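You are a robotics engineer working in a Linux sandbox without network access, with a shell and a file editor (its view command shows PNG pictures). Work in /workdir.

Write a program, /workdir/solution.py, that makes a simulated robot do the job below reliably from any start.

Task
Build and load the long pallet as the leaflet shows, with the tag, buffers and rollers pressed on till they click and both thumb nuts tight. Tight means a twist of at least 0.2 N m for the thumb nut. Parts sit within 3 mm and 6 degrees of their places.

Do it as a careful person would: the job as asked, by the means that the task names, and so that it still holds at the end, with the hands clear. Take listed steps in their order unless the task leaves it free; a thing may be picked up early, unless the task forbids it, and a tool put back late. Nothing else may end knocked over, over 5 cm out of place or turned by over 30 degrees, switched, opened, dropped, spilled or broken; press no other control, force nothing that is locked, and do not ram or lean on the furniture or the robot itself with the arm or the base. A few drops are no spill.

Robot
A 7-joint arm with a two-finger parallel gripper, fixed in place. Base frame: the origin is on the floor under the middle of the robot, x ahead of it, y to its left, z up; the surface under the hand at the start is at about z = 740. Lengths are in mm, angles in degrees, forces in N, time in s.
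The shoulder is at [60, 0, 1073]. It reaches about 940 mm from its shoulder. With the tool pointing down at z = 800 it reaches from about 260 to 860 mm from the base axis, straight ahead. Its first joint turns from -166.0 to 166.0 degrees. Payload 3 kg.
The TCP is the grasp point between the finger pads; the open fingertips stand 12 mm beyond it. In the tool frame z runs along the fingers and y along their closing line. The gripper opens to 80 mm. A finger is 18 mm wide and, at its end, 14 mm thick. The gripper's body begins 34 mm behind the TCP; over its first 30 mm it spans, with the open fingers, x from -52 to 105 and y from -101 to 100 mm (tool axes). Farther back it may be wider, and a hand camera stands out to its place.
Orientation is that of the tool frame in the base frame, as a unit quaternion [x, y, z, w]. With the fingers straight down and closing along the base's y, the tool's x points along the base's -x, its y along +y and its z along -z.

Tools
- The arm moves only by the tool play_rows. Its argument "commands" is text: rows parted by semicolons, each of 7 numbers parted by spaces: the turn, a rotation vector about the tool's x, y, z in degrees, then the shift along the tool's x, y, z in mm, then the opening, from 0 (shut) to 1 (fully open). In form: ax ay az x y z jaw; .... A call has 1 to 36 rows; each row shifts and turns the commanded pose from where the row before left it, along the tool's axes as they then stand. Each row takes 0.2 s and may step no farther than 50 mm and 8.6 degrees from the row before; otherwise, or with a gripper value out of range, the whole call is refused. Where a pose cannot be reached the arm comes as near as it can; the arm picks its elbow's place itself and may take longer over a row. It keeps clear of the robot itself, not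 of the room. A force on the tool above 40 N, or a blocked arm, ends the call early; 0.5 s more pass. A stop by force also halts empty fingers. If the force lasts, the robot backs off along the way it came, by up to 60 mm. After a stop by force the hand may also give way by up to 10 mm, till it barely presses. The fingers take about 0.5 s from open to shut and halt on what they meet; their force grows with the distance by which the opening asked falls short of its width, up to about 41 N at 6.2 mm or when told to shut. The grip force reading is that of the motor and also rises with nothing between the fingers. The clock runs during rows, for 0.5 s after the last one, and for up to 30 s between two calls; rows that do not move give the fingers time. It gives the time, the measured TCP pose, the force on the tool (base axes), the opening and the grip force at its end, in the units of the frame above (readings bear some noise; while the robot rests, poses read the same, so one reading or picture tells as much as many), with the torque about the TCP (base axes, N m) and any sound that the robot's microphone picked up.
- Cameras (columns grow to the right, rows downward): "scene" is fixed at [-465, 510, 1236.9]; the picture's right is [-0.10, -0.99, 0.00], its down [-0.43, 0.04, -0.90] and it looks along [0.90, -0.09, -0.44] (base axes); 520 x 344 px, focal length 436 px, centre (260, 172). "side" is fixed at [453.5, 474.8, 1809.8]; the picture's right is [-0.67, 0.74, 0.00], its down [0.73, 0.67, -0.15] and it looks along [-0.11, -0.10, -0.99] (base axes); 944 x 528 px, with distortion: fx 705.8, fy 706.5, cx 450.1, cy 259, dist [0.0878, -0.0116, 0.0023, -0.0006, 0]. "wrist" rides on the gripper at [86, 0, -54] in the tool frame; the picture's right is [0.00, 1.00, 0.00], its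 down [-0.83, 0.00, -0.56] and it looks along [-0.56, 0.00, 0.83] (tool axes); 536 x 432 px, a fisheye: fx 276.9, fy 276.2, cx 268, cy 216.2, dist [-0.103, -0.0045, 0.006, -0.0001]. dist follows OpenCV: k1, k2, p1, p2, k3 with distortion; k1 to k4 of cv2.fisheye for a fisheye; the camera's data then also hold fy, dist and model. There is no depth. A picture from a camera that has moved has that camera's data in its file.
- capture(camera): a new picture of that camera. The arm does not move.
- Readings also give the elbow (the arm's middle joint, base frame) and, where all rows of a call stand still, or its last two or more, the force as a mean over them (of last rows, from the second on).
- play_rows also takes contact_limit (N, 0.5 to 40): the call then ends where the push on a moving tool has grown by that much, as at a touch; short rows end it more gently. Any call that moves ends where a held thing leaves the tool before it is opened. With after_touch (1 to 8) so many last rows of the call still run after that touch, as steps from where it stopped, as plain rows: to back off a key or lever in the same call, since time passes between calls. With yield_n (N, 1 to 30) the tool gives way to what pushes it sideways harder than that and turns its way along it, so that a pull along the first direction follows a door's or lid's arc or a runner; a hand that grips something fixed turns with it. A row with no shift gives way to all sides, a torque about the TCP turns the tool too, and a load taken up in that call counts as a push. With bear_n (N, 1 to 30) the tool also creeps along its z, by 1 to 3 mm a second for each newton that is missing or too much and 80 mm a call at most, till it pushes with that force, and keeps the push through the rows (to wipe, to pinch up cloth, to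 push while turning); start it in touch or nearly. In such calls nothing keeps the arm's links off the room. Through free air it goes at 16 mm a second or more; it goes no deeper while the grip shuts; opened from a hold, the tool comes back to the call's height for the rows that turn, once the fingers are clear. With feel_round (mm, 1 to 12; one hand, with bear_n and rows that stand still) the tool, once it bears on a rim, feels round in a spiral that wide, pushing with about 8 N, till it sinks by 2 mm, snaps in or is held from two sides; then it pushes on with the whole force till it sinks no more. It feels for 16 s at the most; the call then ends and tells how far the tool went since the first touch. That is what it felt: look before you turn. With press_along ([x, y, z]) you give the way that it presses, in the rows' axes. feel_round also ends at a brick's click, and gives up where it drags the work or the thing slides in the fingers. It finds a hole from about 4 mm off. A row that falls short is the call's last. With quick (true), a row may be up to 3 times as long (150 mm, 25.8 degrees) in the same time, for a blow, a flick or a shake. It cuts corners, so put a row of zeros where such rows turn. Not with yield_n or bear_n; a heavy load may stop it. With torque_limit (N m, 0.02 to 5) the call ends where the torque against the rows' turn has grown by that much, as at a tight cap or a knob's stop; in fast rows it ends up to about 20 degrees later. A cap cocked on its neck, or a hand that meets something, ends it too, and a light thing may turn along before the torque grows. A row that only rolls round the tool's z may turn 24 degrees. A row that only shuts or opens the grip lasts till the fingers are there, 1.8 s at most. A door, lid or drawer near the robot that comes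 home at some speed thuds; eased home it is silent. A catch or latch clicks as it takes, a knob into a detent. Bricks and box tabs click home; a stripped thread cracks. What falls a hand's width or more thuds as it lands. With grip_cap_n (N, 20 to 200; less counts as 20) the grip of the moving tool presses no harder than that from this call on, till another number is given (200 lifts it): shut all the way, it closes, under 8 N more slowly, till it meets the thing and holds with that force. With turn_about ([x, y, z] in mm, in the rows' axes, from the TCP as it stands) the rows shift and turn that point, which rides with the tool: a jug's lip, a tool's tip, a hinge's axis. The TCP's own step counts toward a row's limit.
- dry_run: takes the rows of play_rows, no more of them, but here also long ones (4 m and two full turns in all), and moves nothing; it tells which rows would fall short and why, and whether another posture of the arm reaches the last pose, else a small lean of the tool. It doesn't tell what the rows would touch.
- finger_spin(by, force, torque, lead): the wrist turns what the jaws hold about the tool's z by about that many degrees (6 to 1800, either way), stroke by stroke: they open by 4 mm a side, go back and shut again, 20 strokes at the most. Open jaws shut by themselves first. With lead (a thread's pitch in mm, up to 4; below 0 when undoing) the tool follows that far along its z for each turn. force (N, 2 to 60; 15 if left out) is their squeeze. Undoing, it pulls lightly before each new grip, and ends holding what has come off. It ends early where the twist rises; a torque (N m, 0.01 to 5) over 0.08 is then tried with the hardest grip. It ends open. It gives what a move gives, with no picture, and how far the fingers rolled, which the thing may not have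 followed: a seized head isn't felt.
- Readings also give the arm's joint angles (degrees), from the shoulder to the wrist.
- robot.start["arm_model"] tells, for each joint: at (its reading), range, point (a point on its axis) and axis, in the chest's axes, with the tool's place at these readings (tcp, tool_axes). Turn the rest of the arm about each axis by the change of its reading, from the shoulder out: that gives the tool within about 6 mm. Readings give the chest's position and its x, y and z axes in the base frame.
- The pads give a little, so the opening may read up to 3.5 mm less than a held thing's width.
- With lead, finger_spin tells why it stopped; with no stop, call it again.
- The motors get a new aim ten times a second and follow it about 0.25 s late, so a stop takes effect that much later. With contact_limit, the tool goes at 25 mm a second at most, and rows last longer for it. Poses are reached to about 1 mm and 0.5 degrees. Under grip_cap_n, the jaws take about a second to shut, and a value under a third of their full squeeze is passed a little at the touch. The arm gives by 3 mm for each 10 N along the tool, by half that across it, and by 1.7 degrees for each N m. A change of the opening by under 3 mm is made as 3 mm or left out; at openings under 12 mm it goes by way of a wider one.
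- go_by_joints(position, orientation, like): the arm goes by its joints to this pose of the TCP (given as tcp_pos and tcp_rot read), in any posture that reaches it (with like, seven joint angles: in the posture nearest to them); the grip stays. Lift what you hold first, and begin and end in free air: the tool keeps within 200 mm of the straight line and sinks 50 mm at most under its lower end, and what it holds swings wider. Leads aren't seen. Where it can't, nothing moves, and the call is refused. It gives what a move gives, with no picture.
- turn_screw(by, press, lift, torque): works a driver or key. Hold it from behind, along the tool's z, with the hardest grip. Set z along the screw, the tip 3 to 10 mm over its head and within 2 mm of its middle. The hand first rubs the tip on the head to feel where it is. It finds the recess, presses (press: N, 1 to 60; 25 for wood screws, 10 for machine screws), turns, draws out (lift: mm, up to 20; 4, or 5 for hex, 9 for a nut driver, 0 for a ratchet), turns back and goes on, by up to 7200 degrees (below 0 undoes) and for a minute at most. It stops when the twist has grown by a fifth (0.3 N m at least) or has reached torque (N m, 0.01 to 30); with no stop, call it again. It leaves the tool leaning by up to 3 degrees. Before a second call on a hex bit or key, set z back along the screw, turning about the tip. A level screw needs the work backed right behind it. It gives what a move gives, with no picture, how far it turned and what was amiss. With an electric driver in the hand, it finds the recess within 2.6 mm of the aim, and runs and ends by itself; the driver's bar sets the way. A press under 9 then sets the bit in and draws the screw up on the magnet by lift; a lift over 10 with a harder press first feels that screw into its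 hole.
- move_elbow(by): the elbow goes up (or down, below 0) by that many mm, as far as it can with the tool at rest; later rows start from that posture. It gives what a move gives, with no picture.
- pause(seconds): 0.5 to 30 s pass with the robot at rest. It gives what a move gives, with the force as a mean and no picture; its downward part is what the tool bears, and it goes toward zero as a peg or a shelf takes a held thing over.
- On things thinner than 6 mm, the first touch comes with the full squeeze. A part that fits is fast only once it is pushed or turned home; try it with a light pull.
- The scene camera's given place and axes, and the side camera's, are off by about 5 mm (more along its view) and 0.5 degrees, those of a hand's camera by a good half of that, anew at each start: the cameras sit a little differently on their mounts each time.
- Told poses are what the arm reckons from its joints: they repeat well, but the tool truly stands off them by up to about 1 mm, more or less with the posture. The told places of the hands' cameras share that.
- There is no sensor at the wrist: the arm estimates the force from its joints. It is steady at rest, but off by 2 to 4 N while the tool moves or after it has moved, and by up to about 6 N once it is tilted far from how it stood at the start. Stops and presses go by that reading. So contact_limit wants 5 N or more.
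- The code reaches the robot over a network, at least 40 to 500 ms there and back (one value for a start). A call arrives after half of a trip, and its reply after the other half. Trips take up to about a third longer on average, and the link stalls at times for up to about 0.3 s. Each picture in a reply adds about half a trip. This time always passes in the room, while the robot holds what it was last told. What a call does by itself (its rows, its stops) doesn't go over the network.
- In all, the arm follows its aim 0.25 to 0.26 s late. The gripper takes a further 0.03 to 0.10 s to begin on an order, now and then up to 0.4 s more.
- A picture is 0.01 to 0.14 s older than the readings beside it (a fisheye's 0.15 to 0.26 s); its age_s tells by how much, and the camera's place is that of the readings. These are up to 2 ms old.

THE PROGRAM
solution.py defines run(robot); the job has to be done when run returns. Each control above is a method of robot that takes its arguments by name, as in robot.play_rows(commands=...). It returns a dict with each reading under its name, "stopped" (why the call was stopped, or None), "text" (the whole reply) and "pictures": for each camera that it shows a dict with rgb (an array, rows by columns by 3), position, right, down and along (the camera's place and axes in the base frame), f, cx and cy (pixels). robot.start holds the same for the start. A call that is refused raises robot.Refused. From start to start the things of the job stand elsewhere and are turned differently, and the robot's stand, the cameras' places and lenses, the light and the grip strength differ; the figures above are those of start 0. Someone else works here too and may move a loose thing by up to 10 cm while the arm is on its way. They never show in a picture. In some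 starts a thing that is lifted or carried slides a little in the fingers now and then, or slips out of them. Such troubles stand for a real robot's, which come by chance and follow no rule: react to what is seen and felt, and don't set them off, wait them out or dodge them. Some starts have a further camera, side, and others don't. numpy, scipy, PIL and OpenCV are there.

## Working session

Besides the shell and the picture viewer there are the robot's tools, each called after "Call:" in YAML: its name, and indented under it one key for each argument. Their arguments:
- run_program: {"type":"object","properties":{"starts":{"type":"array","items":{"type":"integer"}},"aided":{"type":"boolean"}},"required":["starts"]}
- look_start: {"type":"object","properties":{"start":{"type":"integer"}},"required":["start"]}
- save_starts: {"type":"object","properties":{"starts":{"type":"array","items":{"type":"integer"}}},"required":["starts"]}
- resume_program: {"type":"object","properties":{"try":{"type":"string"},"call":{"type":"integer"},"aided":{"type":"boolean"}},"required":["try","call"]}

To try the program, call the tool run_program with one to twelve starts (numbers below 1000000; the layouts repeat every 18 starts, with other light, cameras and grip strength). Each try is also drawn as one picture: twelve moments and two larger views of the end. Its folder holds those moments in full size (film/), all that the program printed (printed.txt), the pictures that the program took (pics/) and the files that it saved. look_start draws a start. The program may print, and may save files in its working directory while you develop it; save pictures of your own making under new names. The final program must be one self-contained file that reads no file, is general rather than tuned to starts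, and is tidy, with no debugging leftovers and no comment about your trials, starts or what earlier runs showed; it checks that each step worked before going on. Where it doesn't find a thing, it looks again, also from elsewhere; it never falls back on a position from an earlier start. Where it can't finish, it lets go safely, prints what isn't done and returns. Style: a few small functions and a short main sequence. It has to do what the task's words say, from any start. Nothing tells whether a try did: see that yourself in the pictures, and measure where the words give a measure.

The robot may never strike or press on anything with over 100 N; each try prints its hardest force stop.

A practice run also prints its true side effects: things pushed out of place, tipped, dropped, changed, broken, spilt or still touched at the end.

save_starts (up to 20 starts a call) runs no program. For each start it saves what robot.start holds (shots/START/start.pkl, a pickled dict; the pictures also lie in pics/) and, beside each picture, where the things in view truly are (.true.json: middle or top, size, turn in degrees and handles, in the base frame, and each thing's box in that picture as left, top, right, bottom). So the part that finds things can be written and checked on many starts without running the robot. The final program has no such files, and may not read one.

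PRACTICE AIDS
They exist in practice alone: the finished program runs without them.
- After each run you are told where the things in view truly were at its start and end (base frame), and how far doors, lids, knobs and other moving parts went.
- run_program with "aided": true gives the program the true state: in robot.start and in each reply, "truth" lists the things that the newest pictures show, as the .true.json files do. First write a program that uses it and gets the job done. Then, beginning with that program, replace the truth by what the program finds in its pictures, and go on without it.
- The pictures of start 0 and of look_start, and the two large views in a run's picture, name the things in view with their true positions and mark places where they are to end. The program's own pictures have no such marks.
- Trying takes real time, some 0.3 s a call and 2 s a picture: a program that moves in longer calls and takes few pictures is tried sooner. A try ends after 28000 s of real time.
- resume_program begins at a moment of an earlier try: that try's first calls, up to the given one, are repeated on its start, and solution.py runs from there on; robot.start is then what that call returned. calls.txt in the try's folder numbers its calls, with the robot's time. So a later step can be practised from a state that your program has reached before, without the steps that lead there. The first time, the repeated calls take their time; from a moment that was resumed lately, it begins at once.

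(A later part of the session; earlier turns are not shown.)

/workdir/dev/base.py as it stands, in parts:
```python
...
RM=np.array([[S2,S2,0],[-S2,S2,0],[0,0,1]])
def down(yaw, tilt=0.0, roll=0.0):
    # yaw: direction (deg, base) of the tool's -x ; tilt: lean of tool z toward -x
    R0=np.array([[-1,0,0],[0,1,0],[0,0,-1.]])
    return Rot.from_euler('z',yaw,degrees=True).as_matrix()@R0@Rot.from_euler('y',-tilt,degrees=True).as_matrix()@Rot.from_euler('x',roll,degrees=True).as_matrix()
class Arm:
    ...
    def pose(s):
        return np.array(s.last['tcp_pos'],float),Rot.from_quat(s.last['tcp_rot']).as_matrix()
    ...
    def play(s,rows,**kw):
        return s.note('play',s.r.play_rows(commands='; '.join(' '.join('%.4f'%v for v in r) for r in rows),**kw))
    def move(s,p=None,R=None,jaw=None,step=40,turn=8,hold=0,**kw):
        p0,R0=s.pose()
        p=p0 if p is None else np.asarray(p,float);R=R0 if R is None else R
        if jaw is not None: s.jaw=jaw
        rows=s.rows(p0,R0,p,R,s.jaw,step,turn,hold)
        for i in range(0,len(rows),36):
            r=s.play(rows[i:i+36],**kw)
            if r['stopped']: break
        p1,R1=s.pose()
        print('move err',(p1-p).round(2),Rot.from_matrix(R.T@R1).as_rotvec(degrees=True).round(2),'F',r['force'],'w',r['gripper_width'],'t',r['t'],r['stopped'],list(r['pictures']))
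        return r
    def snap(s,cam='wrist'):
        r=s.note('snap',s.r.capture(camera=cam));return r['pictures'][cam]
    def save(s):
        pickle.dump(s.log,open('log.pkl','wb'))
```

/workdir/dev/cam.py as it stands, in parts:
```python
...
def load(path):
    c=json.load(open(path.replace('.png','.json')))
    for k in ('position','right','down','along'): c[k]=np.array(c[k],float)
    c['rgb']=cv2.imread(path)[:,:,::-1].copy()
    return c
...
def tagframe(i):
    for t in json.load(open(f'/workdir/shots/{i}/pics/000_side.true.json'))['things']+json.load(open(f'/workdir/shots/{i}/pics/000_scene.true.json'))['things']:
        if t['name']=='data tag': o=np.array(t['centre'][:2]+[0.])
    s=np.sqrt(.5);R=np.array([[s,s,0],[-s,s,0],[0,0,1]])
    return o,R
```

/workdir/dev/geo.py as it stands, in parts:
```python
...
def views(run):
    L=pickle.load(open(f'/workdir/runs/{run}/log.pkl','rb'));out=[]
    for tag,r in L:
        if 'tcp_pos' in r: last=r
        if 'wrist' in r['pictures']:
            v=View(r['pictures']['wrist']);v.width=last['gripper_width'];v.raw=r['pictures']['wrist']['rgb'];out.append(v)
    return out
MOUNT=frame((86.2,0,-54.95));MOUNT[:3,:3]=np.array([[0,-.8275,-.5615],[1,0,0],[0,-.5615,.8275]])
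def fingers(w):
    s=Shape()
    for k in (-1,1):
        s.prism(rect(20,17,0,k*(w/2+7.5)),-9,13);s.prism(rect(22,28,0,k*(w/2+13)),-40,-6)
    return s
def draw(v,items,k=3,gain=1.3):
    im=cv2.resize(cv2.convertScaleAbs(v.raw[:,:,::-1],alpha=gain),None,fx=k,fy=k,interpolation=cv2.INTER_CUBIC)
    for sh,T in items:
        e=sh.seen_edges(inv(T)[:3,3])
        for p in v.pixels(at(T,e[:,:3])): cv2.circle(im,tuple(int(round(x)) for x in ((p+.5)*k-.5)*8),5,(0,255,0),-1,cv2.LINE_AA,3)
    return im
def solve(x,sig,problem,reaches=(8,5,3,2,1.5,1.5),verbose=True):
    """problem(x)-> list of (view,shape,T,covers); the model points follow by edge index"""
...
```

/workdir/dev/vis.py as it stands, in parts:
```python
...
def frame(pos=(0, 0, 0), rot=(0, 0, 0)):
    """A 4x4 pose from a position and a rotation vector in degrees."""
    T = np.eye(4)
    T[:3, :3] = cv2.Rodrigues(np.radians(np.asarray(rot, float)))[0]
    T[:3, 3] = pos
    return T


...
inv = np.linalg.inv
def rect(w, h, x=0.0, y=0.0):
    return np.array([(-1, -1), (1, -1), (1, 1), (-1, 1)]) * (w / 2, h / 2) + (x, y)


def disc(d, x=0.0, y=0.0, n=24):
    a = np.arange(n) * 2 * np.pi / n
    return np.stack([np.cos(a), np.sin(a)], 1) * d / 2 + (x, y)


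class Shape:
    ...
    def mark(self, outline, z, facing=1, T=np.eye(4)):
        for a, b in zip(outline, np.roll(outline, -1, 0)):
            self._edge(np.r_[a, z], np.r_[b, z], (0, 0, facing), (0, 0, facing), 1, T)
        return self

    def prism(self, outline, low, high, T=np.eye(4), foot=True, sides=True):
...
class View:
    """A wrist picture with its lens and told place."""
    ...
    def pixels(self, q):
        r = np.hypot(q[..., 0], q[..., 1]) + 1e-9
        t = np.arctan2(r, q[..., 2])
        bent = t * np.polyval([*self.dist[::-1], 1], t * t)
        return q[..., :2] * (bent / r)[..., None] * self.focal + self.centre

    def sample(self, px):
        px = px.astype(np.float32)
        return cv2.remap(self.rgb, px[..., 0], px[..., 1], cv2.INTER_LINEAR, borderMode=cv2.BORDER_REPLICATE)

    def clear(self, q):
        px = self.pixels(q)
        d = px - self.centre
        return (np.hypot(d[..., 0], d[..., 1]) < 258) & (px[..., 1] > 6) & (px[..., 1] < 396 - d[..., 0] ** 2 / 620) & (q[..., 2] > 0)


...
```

View /workdir/tmp/m.png

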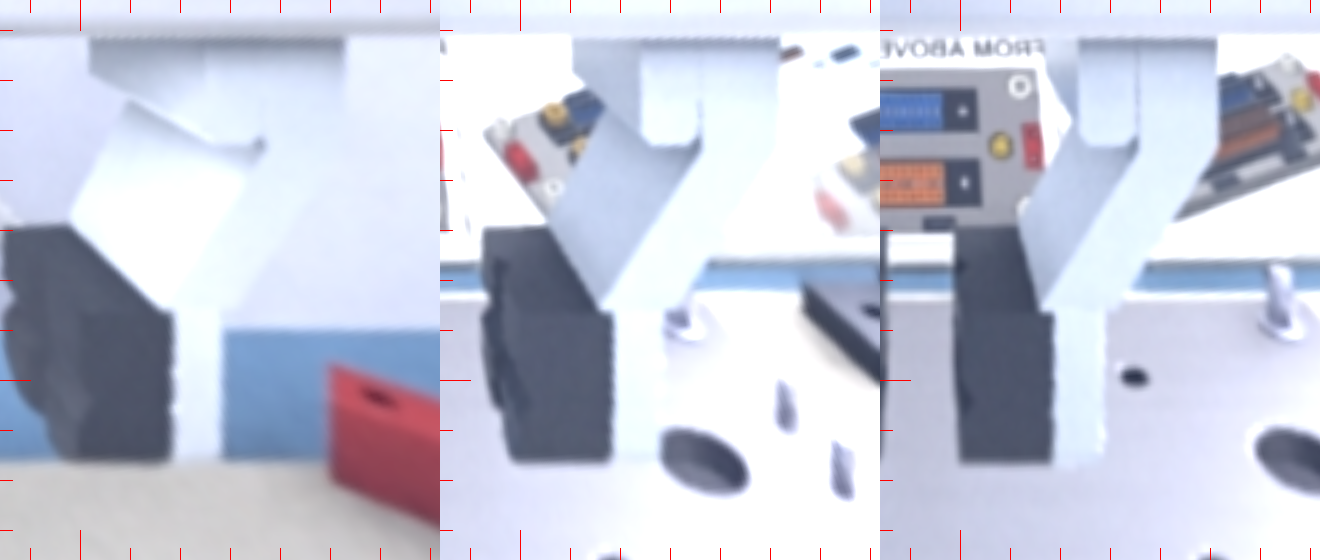

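```bash
cd /workdir
cat > dev/exp4.py <<'E'
def run(robot):
    a=Arm(robot)
    o=np.array([585,211,0.])
    W=lambda u,v,z:o+RM@np.array([u,v,z])
    a.move(W(-305,0,900),down(45))
    for yaw,tilt,u,v,z in ((45,0,-554,100,810),(45,15,-554,60,810),(10,0,-560,60,820),(100,0,-590,60,830),(45,0,-593,-70,810),(90,0,-600,-94,810),(45,0,-305,-60,800),(45,10,-305,-100,790),(45,0,-148,-80,800),(80,0,-148,-100,800),(0,0,-148,-100,800),
        (45,0,0,-40,820),(-30,0,0,-68,820),(110,0,0,-68,820),(45,0,-64,30,820),(-20,0,-30,0,815),(110,0,-30,0,815),(45,0,109,0,790),(45,15,109,-50,775),(-20,0,109,-27,790),(45,0,-30,180,810),(90,0,-30,130,850),(0,0,-10,150,850)):
        p=a.pose()[0];a.move([p[0],p[1],max(p[2],z,840)]);a.move(W(u,v,max(z,840)),down(yaw,tilt));a.move(W(u,v,z),hold=2);a.snap()
    a.move(W(-30,100,860),down(45));a.move(W(-305,57,800),down(45),jaw=0,hold=3)
    r=a.move(W(-305,57,770),step=2,contact_limit=6);print(r['text'])
    a.move(W(-305,57,800),jaw=.5,hold=3)
    r=a.move(W(-305,57,770),step=1,contact_limit=6);print(r['text'])
    r=a.play([[0,0,0,0,0,0,.5]]*3);print(r['text'])
    a.move(W(-305,57,850))
    a.save()
E
sed -i "s/        print('move err'/        if r['stopped']: print('move err'/" dev/base.py
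cat dev/base.py dev/exp4.py > solution.py
```

```text
(no output)
```

Call:
run_program:
  starts: [0]

```text
start 0: the program ran to its end; ended at 160 s after 100 calls; force stops 0; side effects: none; picture: runs/006_start0/film.png
truly, at the start (base frame, mm): dowel pin middle [501.0, 296.0, 765.0], turned -45.0 degrees; nest block middle [279.0, 689.0, 756.0], turned -44.0 degrees; terminal strip middle [211.0, 442.0, 756.0], turned 5.0 degrees; dowel pin middle [540.0, 257.0, 765.0], turned -45.0 degrees; nest block middle [187.0, 680.0, 756.0], turned -30.0 degrees; terminal strip middle [99.0, 564.0, 756.0], turned 15.0 degrees; sensor flag middle [537.0, 163.0, 768.0], turned -45.0 degrees; corner roller middle [309.0, 366.0, 755.0], turned -7.0 degrees; corner roller middle [569.0, 358.0, 755.0], turned 57.0 degrees; corner roller middle [582.0, 286.0, 755.0], turned 52.0 degrees; corner roller middle [599.0, 415.0, 755.0], turned -26.0 degrees; end buffer middle [410.0, 245.0, 757.0], turned 87.0 degrees; thumb nut middle [682.0, 350.0, 753.0], turned 153.0 degrees; end buffer middle [490.0, 251.0, 757.0], turned 70.0 degrees; thumb nut middle [643.0, 115.0, 748.0], turned -28.0 degrees; data tag middle [585.0, 211.0, 758.0], turned -45.0 degrees
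truly, at the end (base frame, mm): dowel pin middle [501.0, 296.0, 765.0], turned -45.0 degrees; nest block middle [279.0, 689.0, 756.0], turned -44.0 degrees; terminal strip middle [211.0, 442.0, 756.0], turned 5.0 degrees; dowel pin middle [540.0, 257.0, 765.0], turned -45.0 degrees; nest block middle [187.0, 680.0, 756.0], turned -30.0 degrees; terminal strip middle [99.0, 564.0, 756.0], turned 15.0 degrees; sensor flag middle [537.0, 163.0, 768.0], turned -45.0 degrees; corner roller middle [309.0, 366.0, 755.0], turned -7.0 degrees; corner roller middle [569.0, 358.0, 755.0], turned 57.0 degrees; corner roller middle [582.0, 286.0, 755.0], turned 52.0 degrees; corner roller middle [599.0, 415.0, 755.0], turned -26.0 degrees; end buffer middle [410.0, 245.0, 757.0], turned 87.0 degrees; thumb nut middle [682.0, 350.0, 753.0], turned 153.0 degrees; end buffer middle [490.0, 251.0, 757.0], turned 70.0 degrees; thumb nut middle [643.0, 115.0, 748.0], turned -28.0 degrees; data tag middle [585.0, 211.0, 758.0], turned -45.0 degrees
move err [ 0.26 -0.47  7.7 ] [0. 0. 0.] F [0.4, -0.4, 1.3] w 0.0 t 149.3 stopped in row 13: the force on the tool changed by as much as was asked; the commanded pose now lies on the row's line, as far along as the tool got []
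t: 149.3
tcp_pos: [409.9, 466.5, 777.7]
tcp_rot: [-0.382, 0.924, 0.0, 0.0]
force: [0.4, -0.4, 1.3]
wrist_torque: [0.11, 0.19, 0.05]
gripper_width: 0.0
grip_force: 30.7
joint angles: [57.1, 34.2, -3.7, 118.5, 4.5, 27.4, 5.2]
elbow: [197.9, 203.9, 1288.1]
joints allow a turn about the tool's z of: [150.0, -250.0]
chest position: [-0.0, 0.1, 1073.0]
chest axes: [[1.0, 0.0, 0.0], [0.0, 1.0, 0.0], [0.0, 0.0, 1.0]]
stopped in row 13: the force on the tool changed by as much as was asked; the commanded pose now lies on the row's line, as far along as the tool got
move err [-0.44  0.13  7.5 ] [0. 0. 0.] F [1.0, -0.5, 1.4] w 40.0 t 157.1 stopped in row 26: the force on the tool changed by as much as was asked; the commanded pose now lies on the row's line, as far along as the tool got []
t: 157.1
tcp_pos: [409.2, 467.1, 777.5]
tcp_rot: [-0.382, 0.924, 0.0, 0.0]
force: [1.0, -0.5, 1.4]
wrist_torque: [0.0, -0.05, 0.05]
gripper_width: 40.0
grip_force: 0.0
joint angles: [56.9, 34.2, -3.4, 118.5, 4.2, 27.4, 5.4]
elbow: [198.0, 203.3, 1288.2]
joints allow a turn about the tool's z of: [150.0, -250.0]
chest position: [-0.0, 0.1, 1073.0]
chest axes: [[1.0, 0.0, 0.0], [0.0, 1.0, 0.0], [0.0, 0.0, 1.0]]
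stopped in row 26: the force on the tool changed by as much as was asked; the commanded pose now lies on the row's line, as far along as the tool got
t: 158.6
tcp_pos: [409.2, 467.1, 777.5]
tcp_rot: [-0.382, 0.924, 0.0, 0.0]
force: [1.0, -0.2, 1.3]
mean force: [1.03, -0.34, 1.28]
wrist_torque: [-0.01, -0.04, 0.05]
gripper_width: 40.0
grip_force: 0.1
joint angles: [56.9, 34.2, -3.5, 118.5, 4.2, 27.4, 5.5]
elbow: [198.0, 203.3, 1288.2]
joints allow a turn about the tool's z of: [150.0, -250.0]
chest position: [-0.0, 0.1, 1073.0]
chest axes: [[1.0, 0.0, 0.0], [0.0, 1.0, 0.0], [0.0, 0.0, 1.0]]
```

```bash
cd /workdir
cat > tmp/a.py <<'E'
import sys;sys.path.insert(0,'dev')
from geo import *
V=views('006_start0');D=frame((.13,1.5,4.45),(-.02,.35,.29));o,R=tagframe(0)
def crop(i,u,v,z,w=150,h=110,k=4):
    p=V[i].pixels(at(inv(V[i].told@D),o+R@[u,v,z]));x=int(np.clip(p[0]-w/2,0,536-w));y=int(np.clip(p[1]-h/2,0,432-h))
    return cv2.resize(cv2.convertScaleAbs(V[i].raw[y:y+h,x:x+w,::-1],alpha=1.5),None,fx=k,fy=k,interpolation=cv2.INTER_CUBIC)
cv2.imwrite('tmp/m.png',np.vstack([np.hstack([crop(0,-554,122,756,300,220,2),crop(1,-554,122,756,300,220,2),crop(4,-593,-94,756,200,147,3)[:440]]),np.hstack([crop(7,-305,-86,755),crop(18,109,-27,748),crop(12,0,-68,768)])]))
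E
python3 tmp/a.py
```

```text
(no output)
```

View /workdir/tmp/m.png

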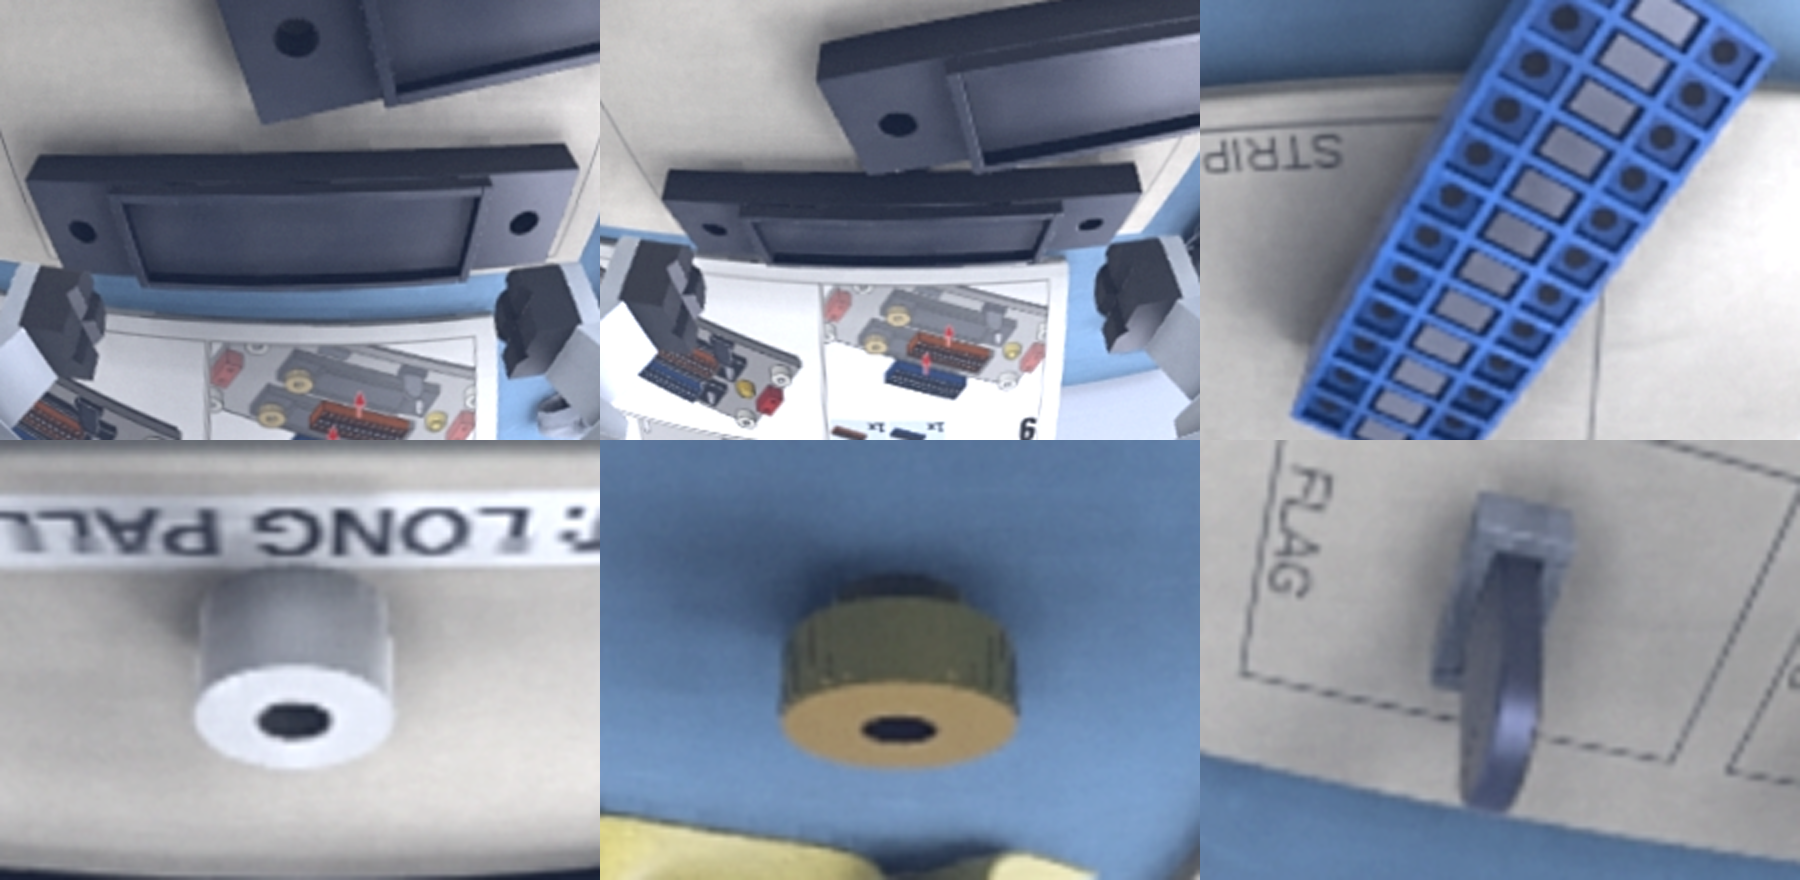

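```bash
cd /workdir; cat > tmp/a.py <<'E'
import sys;sys.path.insert(0,'dev')
from geo import *
import functools
np.set_printoptions(suppress=True,linewidth=200,precision=2)
V=views('006_start0')+views('005_start0')[21:];D=frame((.13,1.5,4.45),(-.02,.35,.29));F=[(fingers(80),inv(MOUNT@D))]
class FS(Shape):
    def __init__(s,counts): super().__init__(1.5);s.counts=counts;s.k=0;s.acc=[]
    def _edge(s,a,b,n1,n2,sharp,T,count=None):
        if s.k>=len(s.counts): s.counts.append(max(1,int(np.linalg.norm(b-a)/1.5)))
        c=s.counts[s.k];s.k+=1
        s.acc.append(np.c_[at(T,a+np.outer((np.arange(c)+.5)/c,b-a)),np.tile(np.r_[(np.array([(b-a)/np.linalg.norm(b-a),n1,n2])@T[:3,:3].T).ravel(),sharp],(c,1))])
out=[]
def fit(name,G,build,pos,yaw,sel,sig=2,rot=None,sp=(2,2,2,.01,.01,2)):
    counts=[]
    @functools.lru_cache(50)
    def sh(t):
        s=FS(counts);build(s,type('g',(),dict(zip(G,t))));s.edges=np.vstack(s.acc);return s
    P0=frame(pos,(0,0,yaw))@(np.eye(4) if rot is None else rot);g0=np.array(list(G.values()),float)
    def prob(x): return [(V[i],sh(tuple(x[6:]) if len(x)>6 else tuple(g0)),inv(V[i].told@D)@P0@frame(x[:3],x[3:6]),F) for i in sel]
    x=solve(np.zeros(6),sp,prob,(5,3,2),False)
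    x=solve(np.r_[x,g0],list(sp)+[sig]*len(g0),prob,(4,3,2,2,1.5,1.5));print(name,x[:6],{k:round(float(v),2) for k,v in zip(G,x[6:])})
    v,s,T,_=prob(x)[0];im=draw(v,[(s,T)],4,1.5);p=(v.pixels(at(T,[0,0,8]))*4).astype(int);x0=np.clip(p[0]-225,0,2144-450);y0=np.clip(p[1]-170,0,1728-340)
    if name=='block': x0=int(x0+330)
    out.append(im[y0:y0+340,x0:x0+450])
def block(s,g):
    s.prism(rect(g.L,g.W),0,g.h)
    for k in (-1,1):
        s.mark(disc(g.d,k*g.x),g.h).prism(rect(g.ol,(g.ow-g.iw)/2,0,k*(g.ow+g.iw)/4),g.h,g.H,sides=False).prism(rect((g.ol-g.il)/2,g.ow,k*(g.ol+g.il)/4),g.h,g.H,sides=False)
fit('block',dict(L=150,W=38,h=11,d=9,x=62,ol=94,ow=36,il=90,iw=32,H=16),block,(279,689,748),-44,[0,1,2,3])
def strip(s,g):
    s.prism(rect(g.L,g.W),0,g.h)
    for i in range(12):
        x=(i-5.5)*g.p;s.mark(rect(g.a,g.b,x),g.h)
        for k in (-1,1): s.mark(disc(g.d,x,k*g.y,8),g.h)
fit('strip',dict(L=88,W=30,h=16,p=7.2,a=5.5,b=8,d=3.5,y=9.5),strip,(99,564,748),15,[4,5])
fit('roller',dict(D=22,h=14,d=7.5),lambda s,g:s.prism(disc(g.D),0,g.h).mark(disc(g.d),g.h),(309,366,748),0,[7,6])
fit('buffer',dict(W=16,L=36,h=18,d=5,y=10),lambda s,g:s.prism(rect(g.W,g.L),0,g.h).mark(disc(g.d,0,g.y),g.h).mark(disc(g.d,0,-g.y),g.h),(410,245,748),87,[8,9,10])
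fit('nut',dict(D=26,h=16,d=8,hd=15,hh=6),lambda s,g:s.prism(disc(g.D),g.hh,g.h).mark(disc(g.d),g.h).prism(disc(g.hd),0,g.hh),(643,115,740),0,[18,17,19,25])
fit('nutside',dict(D=26,h=16,d=8,hd=15,hh=6),lambda s,g:s.prism(disc(g.D),g.hh,g.h).mark(disc(g.d),0,-1).prism(disc(g.hd),0,g.hh),(682,350,753),45+18,[23,20,21,22],rot=frame(rot=(0,90,0))@frame((0,0,-8)),sp=(4,4,4,10,3,.01))
fit('tag',dict(D=20,h=20,d=14,d2=11.5),lambda s,g:s.prism(disc(g.D),0,g.h).mark(disc(g.d),g.h).mark(disc(g.d2),g.h),(585,211,748),0,[26,11,14,15,16])
def flag(s,g):
    a=np.linspace(0,np.pi,11)
    s.prism(np.vstack([[(-g.L/2,0),(g.L/2,0)],np.c_[np.cos(a)*g.L/2,g.h-g.r+g.r*np.sin(a)]]),-g.t/2,g.t/2,frame(rot=(90,0,0))).prism(rect(g.a,g.b),0,g.c)
fit('flag',dict(L=19,t=5,h=39.5,r=9.5,a=25,b=11,c=9),flag,(537,163,748),-45,[27,11,12,13])
fit('dowel',dict(d=8,h=34,D=16,H=12),lambda s,g:s.prism(disc(g.d),0,g.h).prism(disc(g.D),0,g.H),(540,257,748),0,[28,14,15,16])
out+=[out[0]*0]*3
cv2.imwrite('tmp/m.png',np.vstack([np.hstack(out[i:i+3]) for i in (0,3,6)]))
E
python3 tmp/a.py
```

```text
n 3334 med [0.21 0.33 0.15 0.12]
block [0.33 0.55 1.1  0.01 0.   0.36] {'L': 149.5, 'W': 37.49, 'h': 11.8, 'd': 8.58, 'x': 61.9, 'ol': 95.18, 'ow': 36.65, 'il': 89.38, 'iw': 31.61, 'H': 16.04}
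n 1266 med [0.21 0.24]
strip [-0.85 -0.82  1.54 -0.   -0.   -0.48] {'L': 85.66, 'W': 28.44, 'h': 15.52, 'p': 7.19, 'a': 6.22, 'b': 8.29, 'd': 3.9, 'y': 9.48}
n 154 med [0.21 0.12]
roller [-0.05 -0.99  1.28  0.    0.   -0.55] {'D': 22.15, 'h': 13.75, 'd': 8.15}
n 500 med [0.17 0.13 0.19]
buffer [-0.77 -0.13  1.03 -0.    0.   -0.52] {'W': 15.65, 'L': 35.75, 'h': 17.82, 'd': 5.55, 'y': 10.02}
n 434 med [0.23 0.17 0.16 0.2 ]
nut [-0.28 -1.02  0.29  0.   -0.   -0.2 ] {'D': 26.21, 'h': 16.65, 'd': 8.44, 'hd': 14.67, 'hh': 6.66}
n 556 med [0.16 0.19 0.19 0.3 ]
nutside [-0.67 -0.62 -0.71  0.6  -0.55 -0.  ] {'D': 26.09, 'h': 15.96, 'd': 8.35, 'hd': 16.0, 'hh': 5.92}
n 547 med [0.3  0.44 0.26 0.4  0.48]
tag [ 0.47 -0.88  1.97  0.    0.    0.49] {'D': 19.71, 'h': 19.11, 'd': 11.42, 'd2': 11.4}
n 505 med [0.2  0.24 0.27 0.3 ]
flag [ 1.04 -0.47  0.61 -0.   -0.   -0.23] {'L': 19.04, 't': 4.93, 'h': 39.13, 'r': 9.58, 'a': 26.07, 'b': 12.27, 'c': 9.09}
n 381 med [0.22 0.24 0.21 0.63]
dowel [-0.48 -0.92  1.07 -0.   -0.   -0.35] {'d': 8.02, 'h': 32.91, 'D': 18.04, 'H': 14.95}
```

View /workdir/tmp/m.png

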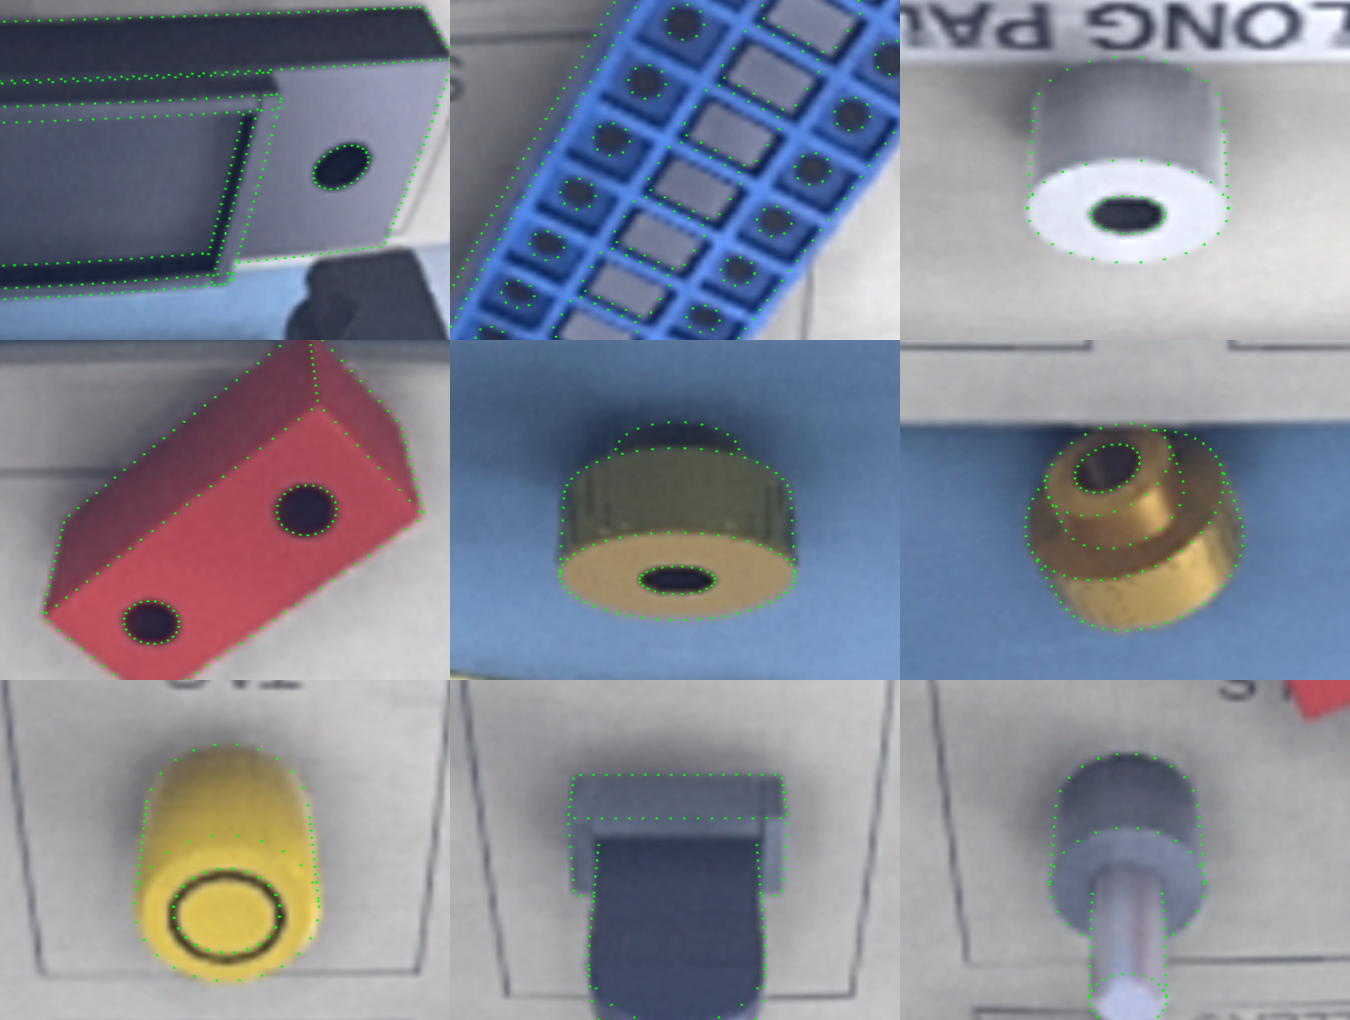

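```bash
cd /workdir
cat > tmp/a.py <<'E'
import sys,time;sys.path.insert(0,'dev')
from geo import *
np.set_printoptions(suppress=True,linewidth=200,precision=1)
ims=[]
for i in range(18):
    s=pickle.load(open(f'shots/{i}/start.pkl','rb'));v=View(s['pictures']['wrist']);o,R=tagframe(i)
    X,Y=np.meshgrid(np.arange(-760,300,3.),np.arange(330,-250,-3.))
    q=at(inv(v.told),np.stack([X,Y,0*X+750],-1)@R.T+o);im=v.sample(v.pixels(q))*v.clear(q)[...,None]
    ims.append(im[:,:,::-1])
cv2.imwrite('tmp/m.png',np.vstack([np.hstack(ims[i:i+3]) for i in range(0,18,3)]))
E
python3 tmp/a.py
```

```text
[ WARN:0@0.594] global loadsave.cpp:1063 imwrite_ Unsupported depth image for selected encoder is fallbacked to CV_8U.
```

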